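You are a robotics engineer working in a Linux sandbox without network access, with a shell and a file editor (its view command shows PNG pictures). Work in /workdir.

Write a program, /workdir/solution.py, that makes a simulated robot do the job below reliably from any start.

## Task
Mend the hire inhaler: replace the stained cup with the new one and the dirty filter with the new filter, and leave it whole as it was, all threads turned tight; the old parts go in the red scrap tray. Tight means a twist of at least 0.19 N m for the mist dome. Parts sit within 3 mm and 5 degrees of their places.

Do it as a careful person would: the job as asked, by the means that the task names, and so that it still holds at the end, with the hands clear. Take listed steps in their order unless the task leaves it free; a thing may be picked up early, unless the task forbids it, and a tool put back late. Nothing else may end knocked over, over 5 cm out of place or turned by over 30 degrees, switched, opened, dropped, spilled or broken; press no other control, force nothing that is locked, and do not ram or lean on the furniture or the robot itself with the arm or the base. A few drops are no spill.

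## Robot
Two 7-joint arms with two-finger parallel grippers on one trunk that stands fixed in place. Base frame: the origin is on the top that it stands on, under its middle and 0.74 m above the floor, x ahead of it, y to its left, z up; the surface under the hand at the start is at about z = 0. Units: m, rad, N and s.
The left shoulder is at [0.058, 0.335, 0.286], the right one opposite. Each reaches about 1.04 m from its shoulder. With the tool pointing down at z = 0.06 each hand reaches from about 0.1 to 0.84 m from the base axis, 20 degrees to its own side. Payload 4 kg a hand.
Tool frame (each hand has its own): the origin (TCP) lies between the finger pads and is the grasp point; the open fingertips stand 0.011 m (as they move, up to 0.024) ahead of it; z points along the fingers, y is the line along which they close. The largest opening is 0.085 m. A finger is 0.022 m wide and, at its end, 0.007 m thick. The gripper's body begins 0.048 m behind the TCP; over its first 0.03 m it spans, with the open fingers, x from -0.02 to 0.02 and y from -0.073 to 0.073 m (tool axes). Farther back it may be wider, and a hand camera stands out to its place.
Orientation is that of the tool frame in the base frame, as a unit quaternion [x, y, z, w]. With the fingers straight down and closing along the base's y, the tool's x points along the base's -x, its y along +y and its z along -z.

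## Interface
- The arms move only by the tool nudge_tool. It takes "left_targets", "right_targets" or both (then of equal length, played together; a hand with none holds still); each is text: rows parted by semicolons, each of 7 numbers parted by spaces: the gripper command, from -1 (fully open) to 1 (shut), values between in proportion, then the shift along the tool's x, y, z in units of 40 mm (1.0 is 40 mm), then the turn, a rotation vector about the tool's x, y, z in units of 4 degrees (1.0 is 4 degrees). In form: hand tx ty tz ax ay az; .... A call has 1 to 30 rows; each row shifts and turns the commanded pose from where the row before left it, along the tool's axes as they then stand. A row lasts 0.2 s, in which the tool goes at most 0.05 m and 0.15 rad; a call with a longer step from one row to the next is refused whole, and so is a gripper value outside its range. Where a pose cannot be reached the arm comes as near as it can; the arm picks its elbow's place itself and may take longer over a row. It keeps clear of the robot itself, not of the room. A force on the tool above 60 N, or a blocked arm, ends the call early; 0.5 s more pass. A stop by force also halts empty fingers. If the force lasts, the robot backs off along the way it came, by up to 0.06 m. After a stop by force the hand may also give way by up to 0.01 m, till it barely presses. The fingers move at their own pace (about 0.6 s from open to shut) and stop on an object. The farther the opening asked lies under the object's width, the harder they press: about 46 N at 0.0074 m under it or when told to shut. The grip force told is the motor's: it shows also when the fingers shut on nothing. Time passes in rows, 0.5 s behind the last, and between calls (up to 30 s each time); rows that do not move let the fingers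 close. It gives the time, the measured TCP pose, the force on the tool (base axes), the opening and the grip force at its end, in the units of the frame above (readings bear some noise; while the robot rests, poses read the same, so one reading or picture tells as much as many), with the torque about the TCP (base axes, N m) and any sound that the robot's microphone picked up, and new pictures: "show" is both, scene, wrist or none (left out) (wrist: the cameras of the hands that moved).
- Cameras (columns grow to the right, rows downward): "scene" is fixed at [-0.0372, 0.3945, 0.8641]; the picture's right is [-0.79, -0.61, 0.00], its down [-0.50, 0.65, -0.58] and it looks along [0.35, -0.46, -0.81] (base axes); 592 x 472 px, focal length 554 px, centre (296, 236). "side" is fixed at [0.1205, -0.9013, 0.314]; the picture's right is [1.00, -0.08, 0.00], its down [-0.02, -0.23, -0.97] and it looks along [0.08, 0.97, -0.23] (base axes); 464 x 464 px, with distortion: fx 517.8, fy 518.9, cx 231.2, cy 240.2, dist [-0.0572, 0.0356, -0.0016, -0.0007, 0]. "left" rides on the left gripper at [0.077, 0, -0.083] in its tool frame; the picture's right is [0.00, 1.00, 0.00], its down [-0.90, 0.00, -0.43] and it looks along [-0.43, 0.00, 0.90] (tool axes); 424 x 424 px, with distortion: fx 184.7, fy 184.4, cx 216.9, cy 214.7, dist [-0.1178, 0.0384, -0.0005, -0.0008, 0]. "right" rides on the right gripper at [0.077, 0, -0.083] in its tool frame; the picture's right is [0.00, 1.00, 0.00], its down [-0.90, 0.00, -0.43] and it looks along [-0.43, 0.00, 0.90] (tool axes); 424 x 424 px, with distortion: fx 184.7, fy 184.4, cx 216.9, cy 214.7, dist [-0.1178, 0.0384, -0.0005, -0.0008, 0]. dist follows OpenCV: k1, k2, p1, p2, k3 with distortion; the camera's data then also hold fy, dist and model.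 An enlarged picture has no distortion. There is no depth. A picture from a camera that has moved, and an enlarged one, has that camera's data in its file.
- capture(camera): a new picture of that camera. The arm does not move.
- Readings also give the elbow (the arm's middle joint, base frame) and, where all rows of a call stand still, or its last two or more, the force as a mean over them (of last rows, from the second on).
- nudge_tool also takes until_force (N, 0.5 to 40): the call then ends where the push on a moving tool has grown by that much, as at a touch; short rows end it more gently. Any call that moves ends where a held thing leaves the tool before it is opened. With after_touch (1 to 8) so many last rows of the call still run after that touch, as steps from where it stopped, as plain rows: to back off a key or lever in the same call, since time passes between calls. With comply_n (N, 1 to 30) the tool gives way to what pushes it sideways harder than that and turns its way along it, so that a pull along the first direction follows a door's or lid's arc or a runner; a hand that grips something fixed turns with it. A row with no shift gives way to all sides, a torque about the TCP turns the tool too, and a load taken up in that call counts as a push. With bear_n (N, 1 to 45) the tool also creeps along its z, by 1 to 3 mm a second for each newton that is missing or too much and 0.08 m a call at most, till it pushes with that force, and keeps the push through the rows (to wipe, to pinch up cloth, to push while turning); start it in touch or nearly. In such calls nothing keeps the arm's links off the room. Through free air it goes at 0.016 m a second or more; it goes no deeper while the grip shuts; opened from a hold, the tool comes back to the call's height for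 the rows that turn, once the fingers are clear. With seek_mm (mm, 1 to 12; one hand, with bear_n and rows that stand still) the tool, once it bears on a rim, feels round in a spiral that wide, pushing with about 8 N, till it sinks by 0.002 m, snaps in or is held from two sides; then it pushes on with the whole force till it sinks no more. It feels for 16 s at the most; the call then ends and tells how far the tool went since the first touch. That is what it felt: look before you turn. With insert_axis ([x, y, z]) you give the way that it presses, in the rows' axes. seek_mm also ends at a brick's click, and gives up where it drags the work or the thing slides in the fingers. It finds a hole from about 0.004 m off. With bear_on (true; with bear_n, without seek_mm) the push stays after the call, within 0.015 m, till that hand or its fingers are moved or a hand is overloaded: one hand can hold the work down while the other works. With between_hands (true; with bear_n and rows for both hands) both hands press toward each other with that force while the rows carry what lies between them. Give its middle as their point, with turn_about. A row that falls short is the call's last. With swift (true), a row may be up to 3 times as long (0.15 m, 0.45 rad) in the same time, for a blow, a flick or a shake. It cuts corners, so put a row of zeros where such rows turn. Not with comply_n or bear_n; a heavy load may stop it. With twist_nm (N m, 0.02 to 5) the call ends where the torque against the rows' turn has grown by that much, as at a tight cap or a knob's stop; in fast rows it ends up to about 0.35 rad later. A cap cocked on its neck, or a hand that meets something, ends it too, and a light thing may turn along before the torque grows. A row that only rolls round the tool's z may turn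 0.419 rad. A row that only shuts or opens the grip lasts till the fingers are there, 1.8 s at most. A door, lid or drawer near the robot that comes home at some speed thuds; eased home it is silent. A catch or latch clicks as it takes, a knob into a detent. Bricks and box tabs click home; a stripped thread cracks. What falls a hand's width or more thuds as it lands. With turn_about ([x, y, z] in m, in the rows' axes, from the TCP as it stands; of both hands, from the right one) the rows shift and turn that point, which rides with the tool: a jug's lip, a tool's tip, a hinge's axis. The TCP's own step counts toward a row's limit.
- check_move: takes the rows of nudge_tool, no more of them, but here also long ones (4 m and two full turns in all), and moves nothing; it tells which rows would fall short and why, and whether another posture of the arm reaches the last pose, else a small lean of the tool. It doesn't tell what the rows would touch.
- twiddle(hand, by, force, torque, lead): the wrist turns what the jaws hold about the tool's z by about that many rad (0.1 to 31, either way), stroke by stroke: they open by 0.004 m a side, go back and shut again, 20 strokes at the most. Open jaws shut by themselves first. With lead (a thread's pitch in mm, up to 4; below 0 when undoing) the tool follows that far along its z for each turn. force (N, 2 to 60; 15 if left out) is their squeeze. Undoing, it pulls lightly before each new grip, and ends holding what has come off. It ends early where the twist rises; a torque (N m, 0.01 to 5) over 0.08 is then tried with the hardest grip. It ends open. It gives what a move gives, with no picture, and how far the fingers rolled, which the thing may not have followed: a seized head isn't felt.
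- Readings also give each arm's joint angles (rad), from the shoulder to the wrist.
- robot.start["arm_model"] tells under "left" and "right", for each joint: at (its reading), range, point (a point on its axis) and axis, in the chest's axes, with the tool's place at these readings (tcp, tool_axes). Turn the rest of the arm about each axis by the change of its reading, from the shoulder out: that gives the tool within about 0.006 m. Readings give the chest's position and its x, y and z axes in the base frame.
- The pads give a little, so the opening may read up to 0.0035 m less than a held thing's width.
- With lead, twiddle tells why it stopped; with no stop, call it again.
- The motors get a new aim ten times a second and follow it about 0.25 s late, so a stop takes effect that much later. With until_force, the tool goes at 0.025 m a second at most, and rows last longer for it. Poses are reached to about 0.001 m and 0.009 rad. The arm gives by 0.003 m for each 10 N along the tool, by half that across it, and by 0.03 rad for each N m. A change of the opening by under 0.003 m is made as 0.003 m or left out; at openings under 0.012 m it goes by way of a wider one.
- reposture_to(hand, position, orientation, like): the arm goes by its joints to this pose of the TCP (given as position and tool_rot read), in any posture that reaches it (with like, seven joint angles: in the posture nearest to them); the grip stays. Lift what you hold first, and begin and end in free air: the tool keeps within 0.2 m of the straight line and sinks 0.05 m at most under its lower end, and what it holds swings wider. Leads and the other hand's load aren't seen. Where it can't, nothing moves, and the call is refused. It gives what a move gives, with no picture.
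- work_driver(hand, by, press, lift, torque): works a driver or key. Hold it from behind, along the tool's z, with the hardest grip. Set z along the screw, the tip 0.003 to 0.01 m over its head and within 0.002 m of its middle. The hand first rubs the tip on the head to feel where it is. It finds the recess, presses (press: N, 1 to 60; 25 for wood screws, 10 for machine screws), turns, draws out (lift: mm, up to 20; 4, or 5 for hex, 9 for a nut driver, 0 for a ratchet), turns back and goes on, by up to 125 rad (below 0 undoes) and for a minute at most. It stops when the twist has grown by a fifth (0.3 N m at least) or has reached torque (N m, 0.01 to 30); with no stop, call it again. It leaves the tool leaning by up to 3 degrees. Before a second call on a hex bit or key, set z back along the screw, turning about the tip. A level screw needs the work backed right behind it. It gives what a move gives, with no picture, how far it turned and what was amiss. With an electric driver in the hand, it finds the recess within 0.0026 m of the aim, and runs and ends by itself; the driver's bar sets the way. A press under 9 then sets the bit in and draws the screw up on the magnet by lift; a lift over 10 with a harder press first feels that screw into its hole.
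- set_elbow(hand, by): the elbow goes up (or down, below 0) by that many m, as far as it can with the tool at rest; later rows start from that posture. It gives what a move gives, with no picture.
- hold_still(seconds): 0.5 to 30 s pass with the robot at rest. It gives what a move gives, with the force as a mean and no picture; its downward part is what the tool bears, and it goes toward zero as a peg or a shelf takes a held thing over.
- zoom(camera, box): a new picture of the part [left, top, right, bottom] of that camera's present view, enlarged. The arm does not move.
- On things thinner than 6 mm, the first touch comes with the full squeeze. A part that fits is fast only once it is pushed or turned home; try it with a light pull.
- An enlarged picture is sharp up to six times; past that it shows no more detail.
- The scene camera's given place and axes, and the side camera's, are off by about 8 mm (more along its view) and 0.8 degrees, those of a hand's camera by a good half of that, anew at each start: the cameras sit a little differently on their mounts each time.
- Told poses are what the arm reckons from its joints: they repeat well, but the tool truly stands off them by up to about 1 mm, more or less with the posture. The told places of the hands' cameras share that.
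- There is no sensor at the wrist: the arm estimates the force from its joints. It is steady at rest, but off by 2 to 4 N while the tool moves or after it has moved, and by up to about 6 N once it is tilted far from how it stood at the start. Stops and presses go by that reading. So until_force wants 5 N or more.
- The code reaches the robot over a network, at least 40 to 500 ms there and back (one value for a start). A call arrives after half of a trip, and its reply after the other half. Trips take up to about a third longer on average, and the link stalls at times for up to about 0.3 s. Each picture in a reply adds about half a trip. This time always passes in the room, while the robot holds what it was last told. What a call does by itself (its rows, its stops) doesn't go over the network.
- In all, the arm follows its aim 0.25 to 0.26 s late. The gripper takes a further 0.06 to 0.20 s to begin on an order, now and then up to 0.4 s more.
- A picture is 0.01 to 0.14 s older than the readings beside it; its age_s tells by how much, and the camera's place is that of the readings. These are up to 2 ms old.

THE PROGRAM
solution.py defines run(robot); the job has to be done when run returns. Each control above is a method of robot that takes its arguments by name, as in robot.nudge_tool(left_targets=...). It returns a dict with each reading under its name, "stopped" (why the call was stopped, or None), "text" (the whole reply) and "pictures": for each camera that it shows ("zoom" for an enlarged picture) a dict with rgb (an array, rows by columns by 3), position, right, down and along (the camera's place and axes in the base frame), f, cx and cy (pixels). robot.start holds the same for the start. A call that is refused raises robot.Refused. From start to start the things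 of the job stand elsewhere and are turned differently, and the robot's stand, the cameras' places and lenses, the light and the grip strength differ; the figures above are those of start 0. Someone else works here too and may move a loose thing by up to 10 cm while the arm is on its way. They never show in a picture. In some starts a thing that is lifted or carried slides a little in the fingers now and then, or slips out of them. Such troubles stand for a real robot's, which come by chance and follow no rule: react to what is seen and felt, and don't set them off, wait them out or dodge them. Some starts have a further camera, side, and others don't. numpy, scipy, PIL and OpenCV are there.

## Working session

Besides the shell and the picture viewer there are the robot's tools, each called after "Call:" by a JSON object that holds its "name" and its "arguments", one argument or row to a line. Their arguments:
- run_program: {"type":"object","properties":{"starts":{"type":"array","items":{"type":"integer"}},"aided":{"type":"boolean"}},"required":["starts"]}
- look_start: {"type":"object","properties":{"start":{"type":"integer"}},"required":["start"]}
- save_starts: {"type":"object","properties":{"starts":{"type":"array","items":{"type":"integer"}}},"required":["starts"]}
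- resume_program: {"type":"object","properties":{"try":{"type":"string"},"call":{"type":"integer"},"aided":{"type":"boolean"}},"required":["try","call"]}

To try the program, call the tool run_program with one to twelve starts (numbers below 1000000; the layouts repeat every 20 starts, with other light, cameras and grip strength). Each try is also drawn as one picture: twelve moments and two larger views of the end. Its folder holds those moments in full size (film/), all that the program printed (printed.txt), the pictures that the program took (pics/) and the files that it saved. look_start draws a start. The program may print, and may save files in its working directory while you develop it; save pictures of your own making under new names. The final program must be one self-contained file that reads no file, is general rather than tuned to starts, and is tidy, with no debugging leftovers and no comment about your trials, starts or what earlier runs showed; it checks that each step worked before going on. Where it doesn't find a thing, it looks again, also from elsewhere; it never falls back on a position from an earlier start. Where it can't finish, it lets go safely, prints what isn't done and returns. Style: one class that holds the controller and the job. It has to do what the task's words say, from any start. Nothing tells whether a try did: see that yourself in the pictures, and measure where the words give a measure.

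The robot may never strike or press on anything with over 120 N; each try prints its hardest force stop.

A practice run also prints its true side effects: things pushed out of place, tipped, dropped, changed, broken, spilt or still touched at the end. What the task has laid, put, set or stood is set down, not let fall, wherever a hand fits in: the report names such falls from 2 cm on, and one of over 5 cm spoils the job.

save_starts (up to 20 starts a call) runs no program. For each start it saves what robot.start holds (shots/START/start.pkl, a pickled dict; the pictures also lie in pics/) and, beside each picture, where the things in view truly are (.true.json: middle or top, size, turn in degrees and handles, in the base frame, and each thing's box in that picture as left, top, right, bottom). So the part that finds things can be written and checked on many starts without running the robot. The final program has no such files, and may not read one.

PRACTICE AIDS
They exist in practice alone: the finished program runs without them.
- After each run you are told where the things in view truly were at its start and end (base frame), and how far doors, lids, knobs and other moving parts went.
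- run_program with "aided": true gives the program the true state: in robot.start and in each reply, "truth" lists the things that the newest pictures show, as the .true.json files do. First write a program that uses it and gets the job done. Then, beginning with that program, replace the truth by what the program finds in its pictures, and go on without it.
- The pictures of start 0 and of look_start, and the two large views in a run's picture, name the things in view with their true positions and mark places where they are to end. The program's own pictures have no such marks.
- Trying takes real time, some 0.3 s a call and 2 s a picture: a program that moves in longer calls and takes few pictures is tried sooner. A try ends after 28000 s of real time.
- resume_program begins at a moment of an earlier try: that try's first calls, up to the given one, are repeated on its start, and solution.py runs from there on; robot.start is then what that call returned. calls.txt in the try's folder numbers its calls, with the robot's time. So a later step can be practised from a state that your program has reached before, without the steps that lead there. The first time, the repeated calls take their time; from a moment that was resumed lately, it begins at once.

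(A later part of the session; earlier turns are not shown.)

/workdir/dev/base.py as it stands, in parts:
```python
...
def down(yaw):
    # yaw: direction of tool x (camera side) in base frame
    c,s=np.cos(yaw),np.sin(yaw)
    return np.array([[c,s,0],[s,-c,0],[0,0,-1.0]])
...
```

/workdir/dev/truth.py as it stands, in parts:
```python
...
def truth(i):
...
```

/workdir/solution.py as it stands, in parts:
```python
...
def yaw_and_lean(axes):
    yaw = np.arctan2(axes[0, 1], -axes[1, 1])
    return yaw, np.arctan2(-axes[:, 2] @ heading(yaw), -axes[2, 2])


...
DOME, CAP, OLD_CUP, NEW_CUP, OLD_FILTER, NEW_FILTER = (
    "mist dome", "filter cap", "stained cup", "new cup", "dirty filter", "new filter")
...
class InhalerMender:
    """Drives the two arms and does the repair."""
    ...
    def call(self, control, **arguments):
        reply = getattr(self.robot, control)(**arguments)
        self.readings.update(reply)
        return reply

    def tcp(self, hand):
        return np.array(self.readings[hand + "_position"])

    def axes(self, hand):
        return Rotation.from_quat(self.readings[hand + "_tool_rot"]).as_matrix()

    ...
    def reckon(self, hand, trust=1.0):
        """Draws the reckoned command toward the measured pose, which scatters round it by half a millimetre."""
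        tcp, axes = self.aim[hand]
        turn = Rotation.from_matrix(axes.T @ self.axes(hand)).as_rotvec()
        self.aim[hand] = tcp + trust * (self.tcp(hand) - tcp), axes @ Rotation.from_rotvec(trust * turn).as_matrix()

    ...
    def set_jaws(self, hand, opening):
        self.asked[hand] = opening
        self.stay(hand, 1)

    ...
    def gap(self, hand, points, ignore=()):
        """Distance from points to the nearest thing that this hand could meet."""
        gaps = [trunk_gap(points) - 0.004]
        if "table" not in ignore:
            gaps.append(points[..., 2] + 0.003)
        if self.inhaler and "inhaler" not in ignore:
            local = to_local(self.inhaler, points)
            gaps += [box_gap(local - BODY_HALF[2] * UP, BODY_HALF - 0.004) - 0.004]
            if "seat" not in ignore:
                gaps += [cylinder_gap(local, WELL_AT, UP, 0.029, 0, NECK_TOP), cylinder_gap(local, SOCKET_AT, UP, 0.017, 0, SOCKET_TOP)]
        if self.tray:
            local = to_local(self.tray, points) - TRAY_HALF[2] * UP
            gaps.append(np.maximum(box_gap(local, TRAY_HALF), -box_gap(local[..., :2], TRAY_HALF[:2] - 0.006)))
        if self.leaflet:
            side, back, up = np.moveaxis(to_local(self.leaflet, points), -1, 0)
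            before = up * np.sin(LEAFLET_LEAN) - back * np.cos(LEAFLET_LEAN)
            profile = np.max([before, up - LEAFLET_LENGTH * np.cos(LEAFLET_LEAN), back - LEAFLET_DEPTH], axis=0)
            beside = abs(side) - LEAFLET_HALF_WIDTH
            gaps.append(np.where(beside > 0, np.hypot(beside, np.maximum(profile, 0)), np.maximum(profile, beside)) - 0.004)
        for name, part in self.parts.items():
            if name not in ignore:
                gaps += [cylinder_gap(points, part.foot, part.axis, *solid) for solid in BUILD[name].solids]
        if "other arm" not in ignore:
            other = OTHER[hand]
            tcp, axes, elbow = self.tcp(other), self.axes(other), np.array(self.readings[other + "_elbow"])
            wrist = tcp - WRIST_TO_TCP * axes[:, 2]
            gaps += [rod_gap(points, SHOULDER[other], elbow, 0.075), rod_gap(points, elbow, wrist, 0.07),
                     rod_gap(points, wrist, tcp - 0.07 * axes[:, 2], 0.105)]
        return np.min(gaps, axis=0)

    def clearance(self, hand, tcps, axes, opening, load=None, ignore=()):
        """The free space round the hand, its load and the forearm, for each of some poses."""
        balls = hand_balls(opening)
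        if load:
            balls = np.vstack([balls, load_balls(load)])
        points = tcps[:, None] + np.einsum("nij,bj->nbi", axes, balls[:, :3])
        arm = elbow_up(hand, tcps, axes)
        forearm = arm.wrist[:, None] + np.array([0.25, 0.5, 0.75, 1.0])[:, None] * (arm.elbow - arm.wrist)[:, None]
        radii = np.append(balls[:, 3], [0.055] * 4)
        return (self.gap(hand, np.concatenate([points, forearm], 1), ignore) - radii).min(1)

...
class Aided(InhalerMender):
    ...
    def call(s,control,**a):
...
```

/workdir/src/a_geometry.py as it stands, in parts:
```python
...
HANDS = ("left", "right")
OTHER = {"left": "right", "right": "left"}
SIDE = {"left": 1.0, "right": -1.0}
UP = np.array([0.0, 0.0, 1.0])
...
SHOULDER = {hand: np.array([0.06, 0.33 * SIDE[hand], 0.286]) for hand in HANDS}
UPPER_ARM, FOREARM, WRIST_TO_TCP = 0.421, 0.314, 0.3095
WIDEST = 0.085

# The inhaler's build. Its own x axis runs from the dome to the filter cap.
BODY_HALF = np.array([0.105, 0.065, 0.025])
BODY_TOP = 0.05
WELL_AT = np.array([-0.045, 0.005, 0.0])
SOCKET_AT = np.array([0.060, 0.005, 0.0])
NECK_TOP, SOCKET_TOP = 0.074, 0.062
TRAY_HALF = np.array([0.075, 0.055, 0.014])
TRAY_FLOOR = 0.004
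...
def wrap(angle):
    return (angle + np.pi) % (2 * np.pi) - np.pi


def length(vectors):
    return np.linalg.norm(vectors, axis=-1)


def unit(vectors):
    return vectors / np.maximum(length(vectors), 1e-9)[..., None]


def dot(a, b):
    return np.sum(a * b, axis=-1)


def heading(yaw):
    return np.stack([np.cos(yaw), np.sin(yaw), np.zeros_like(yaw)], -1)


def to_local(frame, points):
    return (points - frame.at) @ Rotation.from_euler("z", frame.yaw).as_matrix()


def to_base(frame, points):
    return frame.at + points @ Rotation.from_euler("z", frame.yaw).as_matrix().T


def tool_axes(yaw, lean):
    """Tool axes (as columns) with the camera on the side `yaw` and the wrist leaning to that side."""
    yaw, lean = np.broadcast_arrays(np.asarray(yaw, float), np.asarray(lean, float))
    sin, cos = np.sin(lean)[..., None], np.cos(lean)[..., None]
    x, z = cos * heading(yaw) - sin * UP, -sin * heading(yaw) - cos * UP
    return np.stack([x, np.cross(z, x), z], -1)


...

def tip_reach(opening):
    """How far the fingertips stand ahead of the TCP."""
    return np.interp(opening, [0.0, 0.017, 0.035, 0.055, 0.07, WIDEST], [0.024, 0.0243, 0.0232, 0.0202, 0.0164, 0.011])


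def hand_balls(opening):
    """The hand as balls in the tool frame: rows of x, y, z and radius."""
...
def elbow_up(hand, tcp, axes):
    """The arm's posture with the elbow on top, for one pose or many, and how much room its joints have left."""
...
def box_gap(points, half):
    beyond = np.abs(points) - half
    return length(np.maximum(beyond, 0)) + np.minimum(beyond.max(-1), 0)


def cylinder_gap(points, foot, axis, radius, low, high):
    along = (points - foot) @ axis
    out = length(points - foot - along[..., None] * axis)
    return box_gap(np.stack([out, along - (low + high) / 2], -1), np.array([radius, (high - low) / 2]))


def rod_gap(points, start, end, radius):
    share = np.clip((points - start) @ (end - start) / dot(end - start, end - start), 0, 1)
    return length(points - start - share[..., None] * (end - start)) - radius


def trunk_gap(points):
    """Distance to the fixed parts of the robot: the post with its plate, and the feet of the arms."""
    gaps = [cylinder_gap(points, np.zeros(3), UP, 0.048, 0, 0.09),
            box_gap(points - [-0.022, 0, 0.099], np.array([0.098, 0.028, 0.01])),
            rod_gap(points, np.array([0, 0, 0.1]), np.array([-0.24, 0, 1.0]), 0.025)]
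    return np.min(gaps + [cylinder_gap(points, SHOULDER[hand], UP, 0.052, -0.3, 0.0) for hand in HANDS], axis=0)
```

```bash
cd /workdir && grep -n twiddle runs/012_start7/calls.txt; grep -n twid runs/012_start7/printed.txt | cut -c1-60; cat > dev/exp2.py <<'E'
def run(robot):
    s=InhalerMender(robot)
    h='right' if s.tcp('right')[2]<0.2 else 'left'
    def st():
        T={t['name']:t for t in s.call('capture',camera='side')['truth']}; print('   dome',T[DOME]['yaw'],T[DOME]['foot_top_z'],'inh',T['hire inhaler']['yaw'],s.tcp(h))
    def sweep(d,n,g,**k):
        out=[]
        for i in range(n):
            r=s.call('nudge_tool',**{h+'_targets':';'.join([f'{g} 0 0 0 0 0 {d/4/2}']*2+[f'{g} 0 0 0 0 0 0']*3)},**k)
            out.append((round(float(np.degrees(yaw_and_lean(s.axes(h))[0])),1),r[h+'_torque'][2]))
        print(d,g,' '.join(f'{a}:{b}' for a,b in out)); st()
    st()
    sweep(2,8,1,bear_n=12)
    s.reckon(h); s.set_jaws(h,0.07); st(); s.set_jaws(h,0); st()
    sweep(-3,16,1,bear_n=12)
    sweep(3,16,1,bear_n=12)
    s.reckon(h); s.set_jaws(h,0.07); st()
    sweep(-3,16,-0.65)
    sweep(3,16,-0.65)
E
cat src/*.py dev/exp2.py > solution.py
```

```text
17:17 79.1 s twiddle
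14: twid t=79.1 r p=[0.3133 0.0744 0.1111] y=-90.2 l=0.2 F=[
```

Call:
{"name": "resume_program", "arguments": {
  "try": "012_start7",
  "call": 16,
  "aided": true
}}

```text
start 7: the program ran to its end; ended at 181 s after 84 calls; force stops 0; side effects: hi mouth is still touched; picture: runs/019_start7/film.png
truly, at the start (base frame, m): new cup middle [0.322, 0.211, 0.019], turned 177.0 degrees; new filter middle [0.219, 0.026, 0.014], turned -50.0 degrees; mist dome middle [0.314, 0.074, 0.09], turned -75.0 degrees; mouthpiece middle [0.314, 0.074, 0.126], turned -75.0 degrees; filter cap middle [0.341, -0.028, 0.071], turned -75.0 degrees; stained cup middle [0.314, 0.074, 0.071], turned -75.0 degrees; red scrap tray top [0.37, -0.248, 0.004], turned -98.0 degrees; scrap tray middle [0.37, -0.248, 0.014], turned -98.0 degrees; wash bottle middle [0.697, -0.338, 0.105], turned -100.0 degrees; leaflet middle [0.55, 0.07, 0.133], turned -71.0 degrees; sea salt spray box middle [0.49, 0.503, 0.075], turned -79.0 degrees; sea salt spray box middle [0.463, 0.584, 0.075], turned -72.0 degrees; hire inhaler middle [0.32, 0.029, 0.037], turned -75.0 degrees
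truly, at the end (base frame, m): new cup middle [0.322, 0.211, 0.019], turned 177.0 degrees; new filter middle [0.219, 0.026, 0.014], turned -50.0 degrees; mist dome middle [0.314, 0.074, 0.09], turned -75.0 degrees; mouthpiece middle [0.314, 0.074, 0.126], turned -75.0 degrees; filter cap middle [0.34, -0.028, 0.071], turned -75.0 degrees; stained cup middle [0.314, 0.074, 0.071], turned -75.0 degrees; red scrap tray top [0.37, -0.248, 0.004], turned -98.0 degrees; hire inhaler middle [0.32, 0.029, 0.037], turned -75.0 degrees; leaflet middle [0.55, 0.07, 0.133], turned -71.0 degrees; sea salt spray box middle [0.49, 0.503, 0.075], turned -79.0 degrees; sea salt spray box middle [0.463, 0.584, 0.075], turned -72.0 degrees; scrap tray middle [0.37, -0.248, 0.014], turned -98.0 degrees
   dome -75.0 [0.062, 0.118] inh -75.0 [0.314  0.0742 0.1017]
2 1 59.9:1.11 58.8:1.6 56.5:1.63 54.1:1.42 52.3:1.22 50.1:1.08 47.9:1.05 45.6:0.99
   dome -75.0 [0.062, 0.118] inh -75.0 [0.3155 0.0758 0.0996]
   dome -75.0 [0.062, 0.118] inh -75.0 [0.3155 0.0758 0.0995]
   dome -75.0 [0.062, 0.118] inh -75.0 [0.3155 0.0758 0.0997]
-3 1 46.2:-0.29 49.1:-0.3 52.2:-0.23 55.2:-0.15 58.3:-0.08 61.5:-0.07 64.7:0.05 67.6:0.11 70.8:0.08 73.7:0.06 76.7:0.09 79.9:0.11 82.7:0.1 85.9:0.05 88.9:0.13 91.9:0.05
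   dome -29.0 [0.062, 0.119] inh -75.0 [0.3134 0.077  0.1001]
3 1 88.9:0.12 86.1:0.12 83.4:0.05 80.1:0.12 77.1:0.23 74.1:0.32 71.2:0.25 68.4:0.28 65.3:0.27 62.4:0.31 59.6:0.28 56.6:0.33 53.5:0.41 50.4:0.47 47.8:0.48 45.4:0.94
   dome -75.0 [0.062, 0.118] inh -75.0 [0.316  0.076  0.0996]
   dome -75.0 [0.062, 0.118] inh -75.0 [0.316  0.076  0.0996]
-3 -0.65 46.5:0.12 49.3:0.16 52.6:0.14 55.5:0.15 58.6:0.18 61.8:0.1 64.7:0.06 67.7:0.04 70.8:0.1 73.9:0.1 76.9:0.15 79.7:0.06 82.8:-0.02 85.9:0.03 88.9:-0.04 91.6:-0.02
   dome -75.0 [0.062, 0.118] inh -75.0 [0.3157 0.0788 0.0979]
3 -0.65 89.2:0.24 86.1:0.32 83.1:0.36 80.1:0.35 77.1:0.37 74.2:0.38 71.0:0.27 68.0:0.18 65.0:0.14 62.3:0.2 58.9:0.18 56.1:0.15 53.0:0.2 50.1:0.28 47.0:0.19 44.0:0.16
   dome -75.0 [0.062, 0.118] inh -75.0 [0.3174 0.078  0.0979]
```

```bash
cd /workdir && mkdir -p old && cp src/*.py old/ && python3 - <<'E'
import re
s=open('src/a_geometry.py').read()
s=s.replace("NECK_TOP, SOCKET_TOP = 0.074, 0.062","NECK_TOP, SOCKET_TOP = 0.074, 0.064\nHOLD_AT = np.array([0.018, 0.005, BODY_TOP])\nTHREAD_LEAD, THREAD_ANGLE, TIGHT = 0.003 / (2 * np.pi), 3 * np.pi, 0.19")
s=s.replace("WIDEST = 0.085\n","WIDEST = 0.085\nCAMERA_AT = np.array([0.077, 0.0, -0.083])\nGIVE = 0.0003\n")
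s=s.replace('''def tip_reach(''','''def bearing_of(hand, point):
    return np.arctan2(point[..., 1] - SHOULDER[hand][1], point[..., 0] - SHOULDER[hand][0])


def rest_pose(hand):
    bearing = np.float64(0.55 * SIDE[hand])
    return SHOULDER[hand] * [1, 1, 0] + 0.42 * heading(bearing) + 0.34 * UP, tool_axes(bearing, 0.0)


def tip_reach(''')
s=s.replace('''def heading(yaw):''','''def pairs(first, second):
    return [values.ravel() for values in np.meshgrid(first, second)]


def heading(yaw):''')
s+='''

def arm_gap(points, hand, tcp, axes, elbow):
    wrist = tcp - WRIST_TO_TCP * axes[:, 2]
    return np.min([rod_gap(points, SHOULDER[hand], elbow, 0.075), rod_gap(points, elbow, wrist, 0.07),
                   rod_gap(points, wrist, tcp - 0.07 * axes[:, 2], 0.1)], axis=0)
'''
open('src/a_geometry.py','w').write(s)
E
cat > src/b_parts.py <<'E'


DOME, CAP, OLD_CUP, NEW_CUP, OLD_FILTER, NEW_FILTER = (
    "mist dome", "filter cap", "stained cup", "new cup", "dirty filter", "new filter")
CUP_BUILD = dict(radius=0.018, height=0.038, solids=[(0.018, 0, 0.038)], tips=0.0245, shut=0.031, seat=WELL_AT + 0.052 * UP, mouth=NECK_TOP, rim=NECK_TOP)
FILTER_BUILD = dict(radius=0.0085, height=0.028, solids=[(0.0085, 0, 0.028)], tips=0.0145, shut=0.009, seat=SOCKET_AT + 0.052 * UP, mouth=SOCKET_TOP, rim=SOCKET_TOP)
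BUILD = {
    DOME: Record(radius=0.0285, height=0.084, solids=[(0.0285, 0, 0.044), (0.0145, 0.044, 0.084)], tips=0.020, shut=0.0, seat=WELL_AT + 0.062 * UP, mouth=0.09, rim=NECK_TOP),
    CAP: Record(radius=0.017, height=0.031, solids=[(0.017, 0, 0.031)], tips=0.005, shut=0.0, seat=SOCKET_AT + 0.055 * UP, mouth=0.08, rim=SOCKET_TOP),
    OLD_CUP: Record(**CUP_BUILD), NEW_CUP: Record(**CUP_BUILD),
    OLD_FILTER: Record(**FILTER_BUILD), NEW_FILTER: Record(**FILTER_BUILD),
}
YAWS = np.radians(np.arange(-180.0, 180.0, 10.0))


def rim(axis, count):
    """Unit vectors all round an axis."""
    first = unit(np.cross(axis, [1.0, 0, 0] if abs(axis[0]) < 0.8 else [0, 1.0, 0]))
    angles = np.linspace(0, 2 * np.pi, count, endpoint=False)[:, None]
    return np.cos(angles) * first + np.sin(angles) * np.cross(axis, first)


def middle(part):
    return part.foot + BUILD[part.name].solids[0][2] / 2 * part.axis


def upright(part):
    return part.axis[2] > np.cos(0.2)


def roomy(name):
    """The opening with which the jaws pass round a part."""
    return 2 * BUILD[name].radius + 0.013


def in_tool(part, tcp, axes):
    """A part's pose in the tool frame, once the jaws have centred it."""
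    return Record(name=part.name, foot=(part.foot - tcp) @ axes * [1, 0, 1], axis=unit(part.axis @ axes * [1, 0, 1]))


def in_room(load, tcp, axes):
    return Record(name=load.name, foot=tcp + axes @ load.foot, axis=axes @ load.axis)


def load_balls(load):
    """Points on a held part, as balls without a radius."""
    points = [load.foot + height * load.axis + radius * rim(load.axis, 12)
              for radius, *heights in BUILD[load.name].solids for height in heights]
    return np.pad(np.vstack(points + [load.foot]), ((0, 0), (0, 1)))


def grips(part, most_lean, deep=False):
    """Tool poses that hold a part across its axis: by its upper end, as its seat needs, or else deep."""
    build, leans = BUILD[part.name], np.radians(np.arange(-most_lean, most_lean + 1, 5.0))
    standing = abs(part.axis[2]) > np.cos(0.2)
    yaws, leans = pairs(YAWS if standing else np.arctan2(part.axis[1], part.axis[0]) + np.array([0, np.pi]), leans)
    lowest = part.foot + build.tips * part.axis
    if part.axis[2] < 0.5 or (deep and part.name != DOME):
        lowest = middle(part) - min(0.011, build.radius - 0.002) * UP
    axes = tool_axes(yaws, leans)
    pads = lowest + (0.009 * abs(np.sin(leans)) + 0.007 * np.cos(leans))[:, None] * UP
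    return pads - (tip_reach(2 * build.radius) - 0.007) * axes[:, :, 2], axes, leans


def placings(load, point, erect=True):
    """Tool poses that rest a held part on a point: as near upright as the wrist allows, or else as it comes."""
    leans = wrap(np.arctan2(-load.axis[0], -load.axis[2]) + np.pi / 2 * np.array([0, 1, -1, 2]))
    lean = leans[abs(leans) < 1.1][0] if erect else leans[abs(leans).argmin()]
    axes = tool_axes(YAWS, lean)
    hang = (load_balls(load)[:, :3] @ axes[0, 2]).min()
    return point - (axes @ middle(load)) * [1, 1, 0] - hang * UP, axes


def paced(tcps, axes, most=None):
    """Spaces the poses of a route anew, one for each row, with an easy start and end."""
    turns = Rotation.from_matrix(axes)
    steps = turns[:-1].inv() * turns[1:]
    clock = np.append(0, np.cumsum(np.maximum(length(np.diff(tcps, axis=0)) / 0.03, steps.magnitude() / 0.13) + 1e-6))
    ease = min(1.0, clock[-1] / 2)
    clock = clock + np.minimum(clock, ease) + np.maximum(clock - clock[-1] + ease, 0)
    count = min(int(clock[-1]) + 1, most or np.inf)
    places = np.interp(np.linspace(0, clock[-1], count + 1)[1:], clock, np.arange(len(clock)))
    before = np.minimum(places.astype(int), len(clock) - 2)
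    shares = (places - before)[:, None]
    return (tcps[before] + shares * (tcps[before + 1] - tcps[before]),
            (turns[before] * Rotation.from_rotvec(shares * steps[before].as_rotvec())).as_matrix())


def project(view, points):
    """Picture coordinates of points, with the middle of the first pixel at (0, 0)."""
    local = (points - view.position) @ view.axes
    x, y = np.moveaxis(local[..., :2] / np.maximum(local[..., 2:], 0.01), -1, 0)
    k1, k2, p1, p2, k3 = view.dist
    square = np.minimum(x * x + y * y, 4.0)
    scale = 1 + square * (k1 + square * (k2 + square * k3))
    bent = [x * scale + 2 * p1 * x * y + p2 * (square + 2 * x * x), y * scale + p1 * (square + 2 * y * y) + 2 * p2 * x * y]
    return view.centre + view.focal * np.stack(bent, -1) - 0.5
E
cat > src/c_motion.py <<'E'


class InhalerMender:
    """Drives the two arms and does the repair. A step that goes wrong raises RuntimeError and is begun anew."""

    def __init__(self, robot):
        self.robot = robot
        self.readings = dict(robot.start)
        self.sounds = []
        self.asked = {hand: WIDEST for hand in HANDS}
        self.aim = {hand: (self.tcp(hand), self.axes(hand)) for hand in HANDS}
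        self.held = {hand: None for hand in HANDS}
        self.mount_error = {hand: np.zeros(6) for hand in HANDS}
        self.parts = {}
        self.seated = {DOME, CAP, OLD_CUP, OLD_FILTER}
        self.inhaler = self.tray = self.clutter = None

    # ---- Talking to the robot ----

    def call(self, control, **arguments):
        try:
            reply = getattr(self.robot, control)(**arguments)
        except self.robot.Refused as refusal:
            raise RuntimeError(f"the robot refused {control}: {refusal}") from refusal
        self.readings.update(reply)
        self.sounds += [sound for sound in re.findall("snap|pop", str(reply.get("heard")))]
        return reply

    def tcp(self, hand):
        return np.array(self.readings[hand + "_position"])

    def axes(self, hand):
        return Rotation.from_quat(self.readings[hand + "_tool_rot"]).as_matrix()

    def opening(self, hand):
        return self.readings[hand + "_opening"]

    def force(self, hand):
        return np.array(self.readings[hand + "_ft_force"])

    def empty(self, hand):
        return self.opening(hand) < self.asked[hand] + 0.002

    def rows(self, hand, tcps, axes):
        """The rows that lead from the commanded pose through the given poses."""
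        grip = np.clip(1 - 2 * self.asked[hand] / WIDEST, -1, 1)
        rows, (last_tcp, last_axes) = [], self.aim[hand]
        for tcp, turned in zip(tcps, axes):
            shift = (tcp - last_tcp) @ last_axes / 0.04
            turn = Rotation.from_matrix(last_axes.T @ turned).as_rotvec(degrees=True) / 4
            rows.append(" ".join(f"{value:.5f}" for value in (grip, *shift, *turn)))
            last_tcp, last_axes = tcp, turned
        return rows

    def reckon(self, hand, place_trust=1.0, turn_trust=1.0):
        """Draws the reckoned command toward the measured pose, which scatters round it by half a millimetre."""
        tcp, axes = self.aim[hand]
        turn = Rotation.from_matrix(axes.T @ self.axes(hand)).as_rotvec()
        self.aim[hand] = tcp + place_trust * (self.tcp(hand) - tcp), axes @ Rotation.from_rotvec(turn_trust * turn).as_matrix()

    def follow(self, hand, tcps, axes, **options):
        """Goes through poses, one to a row, and tells whether it got to the last."""
        rows, way, stopped = self.rows(hand, tcps, axes), tcps[-1] - self.aim[hand][0], False
        while rows and not stopped:
            reply = self.call("nudge_tool", **{hand + "_targets": ";".join(rows[:30])}, **options)
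            rows, stopped = rows[30:], reply["stopped"] or "out of reach" in reply["text"]
        self.aim[hand] = tcps[-1], axes[-1]
        if stopped and "on the row's line" in reply["text"] and "until_force" in options:
            self.aim[hand] = tcps[-1] + dot(self.tcp(hand) - tcps[-1], unit(way)) * unit(way), axes[-1]
        elif stopped or "bear_n" in options:
            self.reckon(hand)
        elif length(self.force(hand)) < 4 or length(way) > 0.025:
            self.reckon(hand, np.clip(length(way) / 0.3, 0.3, 0.7), 0.25)
        self.check_hold(hand)
        return not stopped

    def check_hold(self, hand):
        load = self.held[hand]
        if load and self.empty(hand):
            self.held[hand] = None
            self.last_seen = middle(in_room(load, self.tcp(hand), self.axes(hand)))
            raise RuntimeError(f"the {load.name} slipped out of the fingers")

    def in_reach(self, hand, tcps, axes):
        rows = ";".join(self.rows(hand, tcps, axes))
        return "fall short" not in self.call("check_move", **{hand + "_targets": rows})["text"]

    def line(self, hand, tcp, axes=None, step=0.02):
        start, start_axes = self.aim[hand]
        turn = np.zeros(3) if axes is None else Rotation.from_matrix(start_axes.T @ axes).as_rotvec()
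        count = int(max(length(tcp - start) / step, length(turn) / 0.12) - 1e-6) + 1
        shares = np.arange(1, count + 1)[:, None] / count
        return start + shares * (tcp - start), start_axes @ Rotation.from_rotvec(shares * turn).as_matrix()

    def move(self, hand, tcp, axes=None, step=0.02, **options):
        return self.follow(hand, *self.line(hand, tcp, axes, step), **options)

    def rise(self, hand, by, step=0.02, **options):
        return self.move(hand, self.aim[hand][0] + by * UP, None, step, **options)

    def stay(self, hand, rows, **options):
        tcp, axes = self.aim[hand]
        return self.follow(hand, [tcp] * rows, [axes] * rows, **options)

    def set_jaws(self, hand, opening):
        self.asked[hand] = opening
        self.stay(hand, 1)

    def gives_way(self, hand, force):
        """Pulls up (or pushes down, below 0) with about that force, and tells whether the hand moved."""
        before, (tcp, axes) = self.tcp(hand)[2], self.aim[hand]
        self.move(hand, np.append(tcp[:2], before + force * GIVE), axes, 0.002)
        return abs(self.tcp(hand)[2] - before) > 0.45 * abs(force) * GIVE

    def ease(self, hand):
        """Takes the push or pull off the hand."""
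        self.move(hand, np.append(self.aim[hand][0][:2], self.tcp(hand)[2]), step=0.002)

    def lower(self, hand, height, push=7):
        """Feels its way straight down to a height, and tells how far above it the hand was held up."""
        for _ in range(4):
            arrived = self.move(hand, np.append(self.aim[hand][0][:2], height), step=0.004, until_force=push)
            if arrived or self.tcp(hand)[2] < height + 0.0035 or not self.gives_way(hand, -push - 4):
                break
        self.ease(hand)
        return self.tcp(hand)[2] - height

    # ---- Keeping clear ----

    def gap(self, hand, points, ignore=()):
        """Distance from points to the nearest thing that this hand could meet."""
        other = OTHER[hand]
        gaps = [trunk_gap(points) - 0.004, points[..., 2] + 0.003,
                arm_gap(points, other, *rest_pose(other), elbow_up(other, *rest_pose(other)).elbow)]
        if "other arm" not in ignore:
            gaps.append(arm_gap(points, other, self.tcp(other), self.axes(other), np.array(self.readings[other + "_elbow"])))
        if self.inhaler and "inhaler" not in ignore:
            gaps.append(box_gap(to_local(self.inhaler, points) - BODY_HALF[2] * UP, BODY_HALF - 0.004) - 0.004)
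        if self.inhaler and "seats" not in ignore:
            local = to_local(self.inhaler, points)
            gaps += [cylinder_gap(local, WELL_AT, UP, 0.029, 0, NECK_TOP), cylinder_gap(local, SOCKET_AT, UP, 0.017, 0, SOCKET_TOP)]
        if self.tray:
            local = to_local(self.tray, points) - TRAY_HALF[2] * UP
            gaps.append(np.maximum(box_gap(local, TRAY_HALF), -box_gap(local[..., :2], TRAY_HALF[:2] - 0.006)))
        if self.clutter:
            gaps.append(self.clutter_gap(points))
        for name, part in self.parts.items():
            if name not in ignore:
                gaps += [cylinder_gap(points, part.foot, part.axis, *solid) for solid in BUILD[name].solids]
        return np.min(gaps, axis=0)

    def clearance(self, hand, tcps, axes, opening, load=None, ignore=()):
        """The free space round the hand, its load and the forearm, for each of some poses."""
        balls = hand_balls(opening)
        if load:
            balls = np.vstack([balls, load_balls(load)])
        points = tcps[:, None] + np.einsum("nij,bj->nbi", axes, balls[:, :3])
        arm = elbow_up(hand, tcps, axes)
        forearm = arm.wrist[:, None] + np.array([0.25, 0.5, 0.75, 1.0])[:, None] * (arm.elbow - arm.wrist)[:, None]
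        radii = np.append(balls[:, 3], [0.055] * 4)
        return (self.gap(hand, np.concatenate([points, forearm], 1), ignore) - radii).min(1)

    def own_clearance(self, hand, tcps, axes):
        return self.clearance(hand, tcps, axes, max(self.opening(hand), self.asked[hand]), self.held[hand])

    def awkwardness(self, hand, tcps, axes, opening, ignore=()):
        """A cost for working at each of some poses, infinite where the hand doesn't fit or reach."""
        stops = (tcps, tcps + 0.05 * UP)
        free = np.minimum(*(self.clearance(hand, stop, axes, opening, None, (*ignore, "other arm")) for stop in stops))
        low, high = (elbow_up(hand, stop, axes) for stop in stops)
        room = np.minimum(low.room, high.room)
        cost = (100 * np.maximum(0.02 - free, 0) + 3 * np.maximum(0.3 - room, 0)
                + 2 * np.arccos(np.minimum(-axes[:, 2, 2], 1)) + 0.05 * abs(low.joints[:, 6]))
        return np.where((free > 0.002) & (room > 0), cost, np.inf)

    def route(self, hand, tcp, axes, rise, swing, haste):
        """Poses along an arc round the shoulder: `rise` lifts it, `swing` widens it, `haste` times the wrist's turn."""
        ends = []
        for end_tcp, end_axes in ((self.tcp(hand), self.axes(hand)), (tcp, axes)):
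            arm, (yaw, lean) = elbow_up(hand, end_tcp, end_axes), yaw_and_lean(end_axes)
            ends.append(np.array([length((arm.wrist - SHOULDER[hand])[:2]), arm.bearing, wrap(yaw - arm.bearing), lean, end_tcp[2]]))
        first, last = ends
        rolled = -SIDE[hand] * self.readings[hand + "_joint angles"][6]
        first[2] = rolled + wrap(first[2] - rolled)
        top = max(first[4], last[4]) + rise
        shares = np.concatenate([np.zeros(5), np.linspace(0, 1, 41), np.ones(5)])
        heights = np.concatenate([np.linspace(first[4], top, 6)[:-1], np.full(41, top), np.linspace(top, last[4], 6)[1:]])
        out, bearing = (first[:2] + shares[:, None] * (last - first)[:2]).T
        roll, lean = (first[2:4] + (shares + haste * shares * (1 - shares))[:, None] * (last - first)[2:4]).T
        turned = tool_axes(bearing + roll, lean)
        above = heights + WRIST_TO_TCP * np.cos(lean) - SHOULDER[hand][2]
        out = np.clip(out + swing * np.sin(np.pi * shares), np.sqrt(np.maximum(0.252 ** 2 - above ** 2, 0.01)),
                      np.sqrt(np.maximum(0.726 ** 2 - above ** 2, 0.01)))
        tcps = SHOULDER[hand] + out[:, None] * heading(bearing) + above[:, None] * UP + WRIST_TO_TCP * turned[..., 2]
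        tcps[0], turned[0], tcps[-1], turned[-1] = *self.aim[hand], tcp, axes
        return tcps, turned

    def clear_routes(self, hand, tcp, axes):
        """Routes that touch nothing: the low and roomy ones first, then the narrow ones."""
        narrow = []
        for rise in (0.0, 0.02, 0.045, 0.08, 0.12, 0.17, 0.24):
            for swing, haste in ((0, 0), (0, 1), (0, -1), (0.07, 0), (-0.07, 0), (0.15, 0), (-0.15, 0)):
                tcps, turned = self.route(hand, tcp, axes, rise, swing, haste)
                free = self.own_clearance(hand, tcps, turned)
                wanted = np.min([free[0] - 0.002 + 0.1 * length(tcps - tcps[0]), np.full(len(free), 0.018),
                                 free[-1] - 0.002 + 0.1 * length(tcps - tcp)], axis=0)
                if (free >= wanted).all():
                    yield tcps, turned
                elif free.min() > min(0.005, free[0] - 0.002, free[-1] - 0.002):
                    narrow.append(((wanted - free).max(), tcps, turned))
        for _, tcps, turned in sorted(narrow, key=lambda entry: entry[0]):
            yield tcps, turned

    def travel(self, hand, tcp, axes):
        """Takes the hand to a pose by a clear route; where none is in reach, it raises the elbow and tries again."""
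        for _ in range(3):
            for _, (tcps, turned) in zip(range(8), self.clear_routes(hand, tcp, axes)):
                if self.in_reach(hand, *paced(tcps, turned, 30)):
                    if self.follow(hand, *paced(tcps, turned)):
                        return
                    break
            self.call("set_elbow", hand=hand, by=0.2)
            self.reckon(hand)
        raise RuntimeError(f"the {hand} hand finds no clear way")

    def unfold(self, hand):
        """Brings the arm, high over everything, to its rest pose with the elbow on top."""
        tcp, axes = rest_pose(hand)
        self.rise(hand, 0.37 - self.tcp(hand)[2], 0.04)
        self.call("reposture_to", hand=hand, position=(tcp + 0.03 * UP).tolist(),
                  orientation=Rotation.from_matrix(axes).as_quat().tolist(), like=elbow_up(hand, tcp, axes).joints.tolist())
        self.reckon(hand)
        self.move(hand, tcp, axes)

    def resting(self, hand):
        return length(self.tcp(hand) - rest_pose(hand)[0]) < 0.04

    def withdraw(self, hand):
        if not self.resting(hand):
            self.travel(hand, *rest_pose(hand))
            if abs(self.readings[hand + "_joint angles"][2]) > 0.35:
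                self.unfold(hand)
E
sed -i '1i import re' src/a_geometry.py
cat > src/d_looking.py <<'E'

    # ---- Looking ----

    def lens(self, hand, picture):
        """A picture's camera, with its place corrected by what is known of how it sits on its mount."""
        told = np.array(picture["position"]), np.column_stack([picture["right"], picture["down"], picture["along"]])
        view = Record(hand=hand, told=told, rgb=picture["rgb"], dist=picture.get("dist", np.zeros(5)),
                      centre=np.array([picture["cx"], picture["cy"]]), focal=np.array([picture["f"], picture.get("fy", picture["f"])]),
                      tcp=self.tcp(hand), tool=self.axes(hand), opening=self.opening(hand), load=self.held[hand])
        return remount(view, self.mount_error[hand])

    def picture(self, hand, points=None, margin=0.0):
        """A picture from the hand's camera: the whole of it, or the part round some points enlarged."""
        if points is None:
            return self.lens(hand, self.call("capture", camera=hand)["pictures"][hand])
        start = self.robot.start
        first = self.lens(hand, start["pictures"][hand])
        points = (np.atleast_2d(points)[:, None] + margin * rim(UP, 8)).reshape(-1, 3)
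        as_at_start = Rotation.from_quat(start[hand + "_tool_rot"]).apply((points - self.tcp(hand)) @ self.axes(hand))
        pixels = project(first, start[hand + "_position"] + as_at_start)
        whole = np.array(first.rgb.shape[1::-1])
        size = int(np.clip(np.ptp(pixels, axis=0).max(), whole.min() / 6, whole.min()))
        corner = np.clip((pixels.min(0) + pixels.max(0) - size) / 2, 0, whole - size).astype(int)
        return self.lens(hand, self.call("zoom", camera=hand, box=[*corner.tolist(), *(corner + size).tolist()])["pictures"]["zoom"])

    def peer(self, hand, point, axes, margin):
        """Takes the camera as near over a point as there is room for, and gives a close view of it."""
        slants, distances = pairs(np.radians(np.arange(-12.0, 29.0, 4.0)), np.arange(0.13, 0.3, 0.015))
        rays = np.column_stack([-np.sin(slants), 0 * slants, np.cos(slants)])
        tcps = point - (CAMERA_AT + distances[:, None] * rays) @ axes.T
        turned = np.broadcast_to(axes, (len(tcps), 3, 3))
        sight = self.gap(hand, point - np.linspace(0.04, 0.12, 9)[:, None, None] * rays @ axes.T).min(0)
        cost = (distances + 0.2 * abs(slants + yaw_and_lean(axes)[1]) + 10 * np.maximum(0.015 - sight, 0)
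                + 30 * np.maximum(0.015 - self.own_clearance(hand, tcps, turned), 0)
                + 20 * np.maximum(0.03 - elbow_up(hand, tcps, turned).room, 0))
        self.travel(hand, tcps[cost.argmin()], axes)
        return self.picture(hand, point, margin)

    def overlook(self, hand):
        """Pictures of the table from several places high above it."""
        self.withdraw(OTHER[hand])
        views = []
        for x, y in ((0.45, 0.33), (0.62, 0.1), (0.36, 0.06), (0.16, -0.16)):
            eye = np.array([x, y * SIDE[hand], 0.41])
            axes = tool_axes(bearing_of(hand, eye), -0.2)
            self.travel(hand, eye - axes @ CAMERA_AT, axes)
            self.set_jaws(hand, WIDEST) if self.asked[hand] < WIDEST else None
            views.append(self.picture(hand))
        return views

    def circle_inhaler(self, hand):
        """Pictures of the cap and the mouthpiece from all sides."""
        tops = [self.parts[name].foot + BUILD[name].height * UP for name in (CAP, DOME)]
        above = np.append(np.mean(tops, axis=0)[:2], 0.19)
        bearing, views = bearing_of(hand, above), []
        sideways = 0.05 * heading(self.inhaler.yaw)
        for shift, roll in ((sideways + 0.07 * UP, -1.2), (0, -2.3), (0, -0.8), (0, 0.8), (0, 2.3), (0.07 * UP - sideways, 1.2)):
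            self.travel(hand, above + shift, tool_axes(bearing + roll, 0.0))
            views.append(self.picture(hand, tops, 0.035))
        return views
E
cat >> src/b_parts.py <<'E'


def remount(view, error):
    """Puts a view's camera off its told place by a shift and a turn, both in its own axes."""
    position, axes = view.told
    view.position, view.axes = position + axes @ error[:3], axes @ Rotation.from_rotvec(error[3:]).as_matrix()
    return view
E
cat > src/f_job.py <<'E'

    # ---- Handling parts ----

    def seat_of(self, name):
        return to_base(self.inhaler, BUILD[name].seat)

    def free_spots(self, hand, near):
        """Places on the bare table with room round them, the handiest first."""
        xs, ys = pairs(np.arange(0.08, 0.56, 0.02), np.arange(-0.36, 0.37, 0.02))
        spots = np.column_stack([xs, ys, 0 * xs])
        room = elbow_up(hand, spots + 0.03 * UP, tool_axes(bearing_of(hand, spots), 0.0)).room
        space = np.min([self.gap(hand, spots + 0.02 * UP, ("other arm", "table")), self.gap(hand, spots + 0.15 * UP, ("other arm",)) - 0.02], axis=0)
        cost = length(spots - near) + 10 * np.maximum(0.085 - space, 0) + 2 * np.maximum(0.25 - room, 0)
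        return spots[cost.argsort()[:40:4]]

    def tray_spots(self, name):
        """Places on the tray's floor that keep clear of what lies in it."""
        spots = to_base(self.tray, np.array([[along, 0, TRAY_FLOOR] for along in (-0.03, 0.03, 0.0)]))
        others = [middle(part) for part in self.parts.values() if part.name != name]
        return [spot for spot in spots if all(length((spot - other)[:2]) > 0.04 for other in others)]

    def best_placing(self, hand, load, spots, erect=True, ignore=()):
        best = Record(cost=np.inf)
        for rank, spot in enumerate(spots):
            if 0.1 * rank < best.cost:
                tcps, axes = placings(load, spot, erect)
                costs = 0.1 * rank + self.awkwardness(hand, tcps, axes, roomy(load.name), (load.name, *ignore))
                costs += 6 * (1 - axes[0, 2] @ load.axis) * erect
                if costs.min() < best.cost:
                    best = Record(cost=costs.min(), spot=spot, tcp=tcps[costs.argmin()], axes=axes[costs.argmin()])
        return best

    def best_grip(self, name, placing, most_lean, deep=False):
        """The handiest hand and pose for taking a part, given how it could then be placed."""
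        part, best = self.parts[name], Record(cost=np.inf)
        tcps, axes, leans = grips(part, most_lean, deep)
        for hand in HANDS:
            costs = self.awkwardness(hand, tcps, axes, roomy(name), (name, "seats") if name in self.seated else (name,))
            costs += 0.4 * self.resting(hand)
            tried = set()
            for index in costs.argsort():
                load = in_tool(part, tcps[index], axes[index])
                kind = leans[index], np.sign(round(load.axis[0] + np.sin(leans[index])))
                if costs[index] < best.cost and kind not in tried:
                    tried.add(kind)
                    cost = costs[index] + placing(hand, load).cost
                    if cost < best.cost:
                        best = Record(cost=cost, hand=hand, axes=axes[index], offset=tcps[index] - part.foot)
        return best

    def aim_at(self, name, choose):
        """Looks closely at a part from the pose that `choose` picks, till it lies as that pose assumes."""
        for _ in range(6):
            if name not in self.parts:
                self.search(name)
            grip, assumed = choose(), self.parts[name]
            if grip.cost == np.inf:
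                raise RuntimeError(f"neither hand can get at the {name}")
            self.withdraw(OTHER[grip.hand])
            self.asked[grip.hand] = roomy(name)
            part = self.examine(grip.hand, name, grip.axes)
            if part and length(part.foot - assumed.foot) < 0.006 and length(part.axis - assumed.axis) < 0.1:
                return grip
        raise RuntimeError(f"the {name} doesn't stay where it was seen")

    def grasp(self, name, grip):
        hand, part, build = grip.hand, self.parts[name], BUILD[name]
        tcp = part.foot + grip.offset
        top = load_balls(part)[:, 2].max()
        hover = np.append(tcp[:2], top + 0.031)
        self.travel(hand, hover + 0.015 * UP, grip.axes)
        self.move(hand, hover, grip.axes)
        if not self.still_there(hand, part):
            del self.parts[name]
            raise RuntimeError(f"the {name} has been moved")
        if self.lower(hand, tcp[2]) > 0.004:
            del self.parts[name]
            raise RuntimeError(f"the fingers met something beside the {name}")
        self.set_jaws(hand, build.shut)
        del self.parts[name]
        if self.empty(hand) or abs(self.opening(hand) - 2 * build.radius) > 0.006:
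            raise RuntimeError(f"the fingers missed the {name}")
        self.held[hand] = in_tool(part, self.tcp(hand), self.axes(hand))

    def lift(self, hand):
        """Raises a grasped part just clear of its seat, or of what it stood on."""
        name = self.held[hand].name
        depth = BUILD[name].mouth - BUILD[name].seat[2] if name in self.seated else 0.0
        self.seated.discard(name)
        self.rise(hand, depth + 0.012, 0.005)

    def release(self, hand):
        load, self.held[hand] = self.held[hand], None
        part = self.parts[load.name] = in_room(load, self.tcp(hand), self.axes(hand))
        self.set_jaws(hand, roomy(load.name))
        self.rise(hand, load_balls(part)[:, 2].max() + 0.042 - self.tcp(hand)[2], 0.012)

    def set_down(self, hand, placing):
        if placing.cost == np.inf:
            raise RuntimeError(f"there is no room to set the {self.held[hand].name} down")
        self.travel(hand, placing.tcp + 0.04 * UP, placing.axes)
        self.move(hand, placing.tcp + 0.032 * UP, placing.axes)
        if self.lower(hand, placing.tcp[2] - 0.004, 6) > 0.014:
            raise RuntimeError(f"something is in the way of the {self.held[hand].name}")
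        self.release(hand)

    def park(self, hand):
        """Stands what the hand holds on a bare place of the table."""
        spots = list(self.free_spots(hand, self.tcp(hand)))
        while spots:
            placing = self.best_placing(hand, self.held[hand], spots)
            if placing.cost == np.inf:
                break
            if self.is_bare(hand, placing):
                self.measure_load(hand)
                return self.set_down(hand, self.best_placing(hand, self.held[hand], [placing.spot]))
            spots = [spot for spot in spots if length(spot - placing.spot) > 0.05]
        raise RuntimeError(f"there is no bare place for the {self.held[hand].name}")

    def stand_free(self, name):
        """Moves a part that is hard to get at into the open, and turns it toward upright if it has fallen."""
        spots = {hand: self.free_spots(hand, self.parts[name].foot) for hand in HANDS}
        grip = self.aim_at(name, lambda: self.best_grip(name, lambda hand, load: self.best_placing(hand, load, spots[hand]), 60, True))
        self.grasp(name, grip)
        self.lift(grip.hand)
        self.park(grip.hand)

    def seat_placing(self, hand, load):
        covered = {DOME: NEW_CUP, CAP: NEW_FILTER}.get(load.name)
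        return self.best_placing(hand, load, [self.seat_of(load.name)], ignore=("seats", covered))

    def take_for_seat(self, name):
        """Picks a part up in such a way that it can go into its seat, and tells with which hand."""
        for _ in range(4):
            if name not in self.parts:
                self.search(name)
            if upright(self.parts[name]) and self.best_grip(name, self.seat_placing, 15).cost < np.inf:
                grip = self.aim_at(name, lambda: self.best_grip(name, self.seat_placing, 15))
                if upright(self.parts[name]):
                    self.grasp(name, grip)
                    return grip.hand
            self.stand_free(name)
        raise RuntimeError(f"the {name} can't be stood upright")

    def insert(self, hand, proud):
        """Lowers the held part into its seat, till it stands at most that much above its place."""
        name = self.held[hand].name
        build = BUILD[name]
        for miss in ((0, 0), (0, 0), (0.0015, 0), (-0.0015, 0), (0, 0.0015), (0, -0.0015)):
            placing = self.seat_placing(hand, self.held[hand])
            if placing.cost < np.inf:
                self.measure_seat(hand, name, placing.axes)
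                self.measure_load(hand)
                placing = self.seat_placing(hand, self.held[hand])
            if placing.cost == np.inf:
                raise RuntimeError(f"the hand can't bring the {name} to its seat")
            tcp = placing.tcp + placing.axes[:, :2] @ miss * [1, 1, 0]
            self.travel(hand, tcp + (build.mouth - build.seat[2] + 0.012) * UP, placing.axes)
            for above in (0.007, 0.003):
                self.move(hand, tcp + (build.mouth - build.seat[2] + above) * UP, placing.axes)
            if self.measure_load(hand) > 0.001:
                continue
            if self.lower(hand, tcp[2] - 0.001, 9) < proud + 0.001:
                self.seated.add(name)
                return
            self.rise(hand, tcp[2] + build.mouth - build.seat[2] + 0.012 - self.tcp(hand)[2], 0.005)
        raise RuntimeError(f"the {name} doesn't go into its seat")

    # ---- The dome's thread ----

    def free_rolls(self, hand, tcp):
        """The widest range of yaws through which the upright hand can roll about the dome."""
        yaws = bearing_of(hand, tcp) + np.linspace(-2.65, 2.65, 54)
        costs = self.awkwardness(hand, np.tile(tcp, (len(yaws), 1)), tool_axes(yaws, 0.0), roomy(DOME), (DOME, OLD_CUP, NEW_CUP, "seats"))
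        runs, count = ndimage.label(costs < np.inf)
        if not count:
            return np.zeros(2)
        return yaws[runs == np.bincount(runs)[1:].argmax() + 1][[0, -1]]

    def yaw(self, hand):
        bearing = bearing_of(hand, self.tcp(hand))
        return bearing + wrap(yaw_and_lean(self.axes(hand))[0] - bearing)

    def roll(self, hand, by, step, climb=0.0, **options):
        """Rolls the hand about its own axis, anticlockwise as seen from above."""
        tcp, axes = self.aim[hand]
        count = int(abs(by) / step) + 1
        shares = np.arange(1, count + 1)[:, None] / count
        turned = axes @ Rotation.from_rotvec(-by * shares * UP).as_matrix()
        return self.follow(hand, tcp - climb * shares * axes[:, 2], turned, **options)

    def screw(self, hand, by, step, **options):
        """Turns the dome, taking a new grip where the wrist runs out. Tells whether it went the whole way."""
        first, last = self.free_rolls(hand, self.tcp(hand))[::int(np.sign(by))]
        if abs(last - first) < 0.5:
            raise RuntimeError("the hand has no room to turn the dome")
        while abs(by) > 0.02:
            if (last - self.yaw(hand)) * np.sign(by) < min(abs(by), 0.3):
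                load, self.held[hand] = self.held[hand], None
                height = self.tcp(hand)[2]
                self.relax(hand)
                self.set_jaws(hand, roomy(DOME))
                self.roll(hand, first - self.yaw(hand), 0.35)
                for _ in range(2):
                    self.move(hand, np.append(self.seat_of(DOME)[:2], height), tool_axes(first, 0.0))
                self.set_jaws(hand, BUILD[DOME].shut)
                self.held[hand] = load
            stroke = np.sign(by) * min(abs(by), abs(last - self.yaw(hand)))
            if not self.roll(hand, stroke, step, stroke * THREAD_LEAD, **options):
                return False
            by -= stroke
        return True

    def relax(self, hand):
        """Takes off the push that is left after bearing down."""
        push = self.force(hand)[2]
        if push > 5:
            self.rise(hand, push * GIVE, 0.002)
            self.reckon(hand)

    def dome_grip(self):
        part, best = self.parts[DOME], Record(cost=np.inf)
        offset = (BUILD[DOME].tips + tip_reach(2 * BUILD[DOME].radius)) * UP
        for hand in HANDS:
            first, last = self.free_rolls(hand, part.foot + offset)
            room = elbow_up(hand, part.foot + offset, tool_axes((first + last) / 2, 0.0)).room
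            cost = 5.3 - (last - first) + 3 * max(0.3 - room, 0) + 0.4 * self.resting(hand)
            if last - first > 0.5 and cost < best.cost:
                best = Record(cost=cost, hand=hand, axes=tool_axes(first, 0.0), offset=offset)
        return best

    def take_dome_off(self):
        if DOME not in self.parts:
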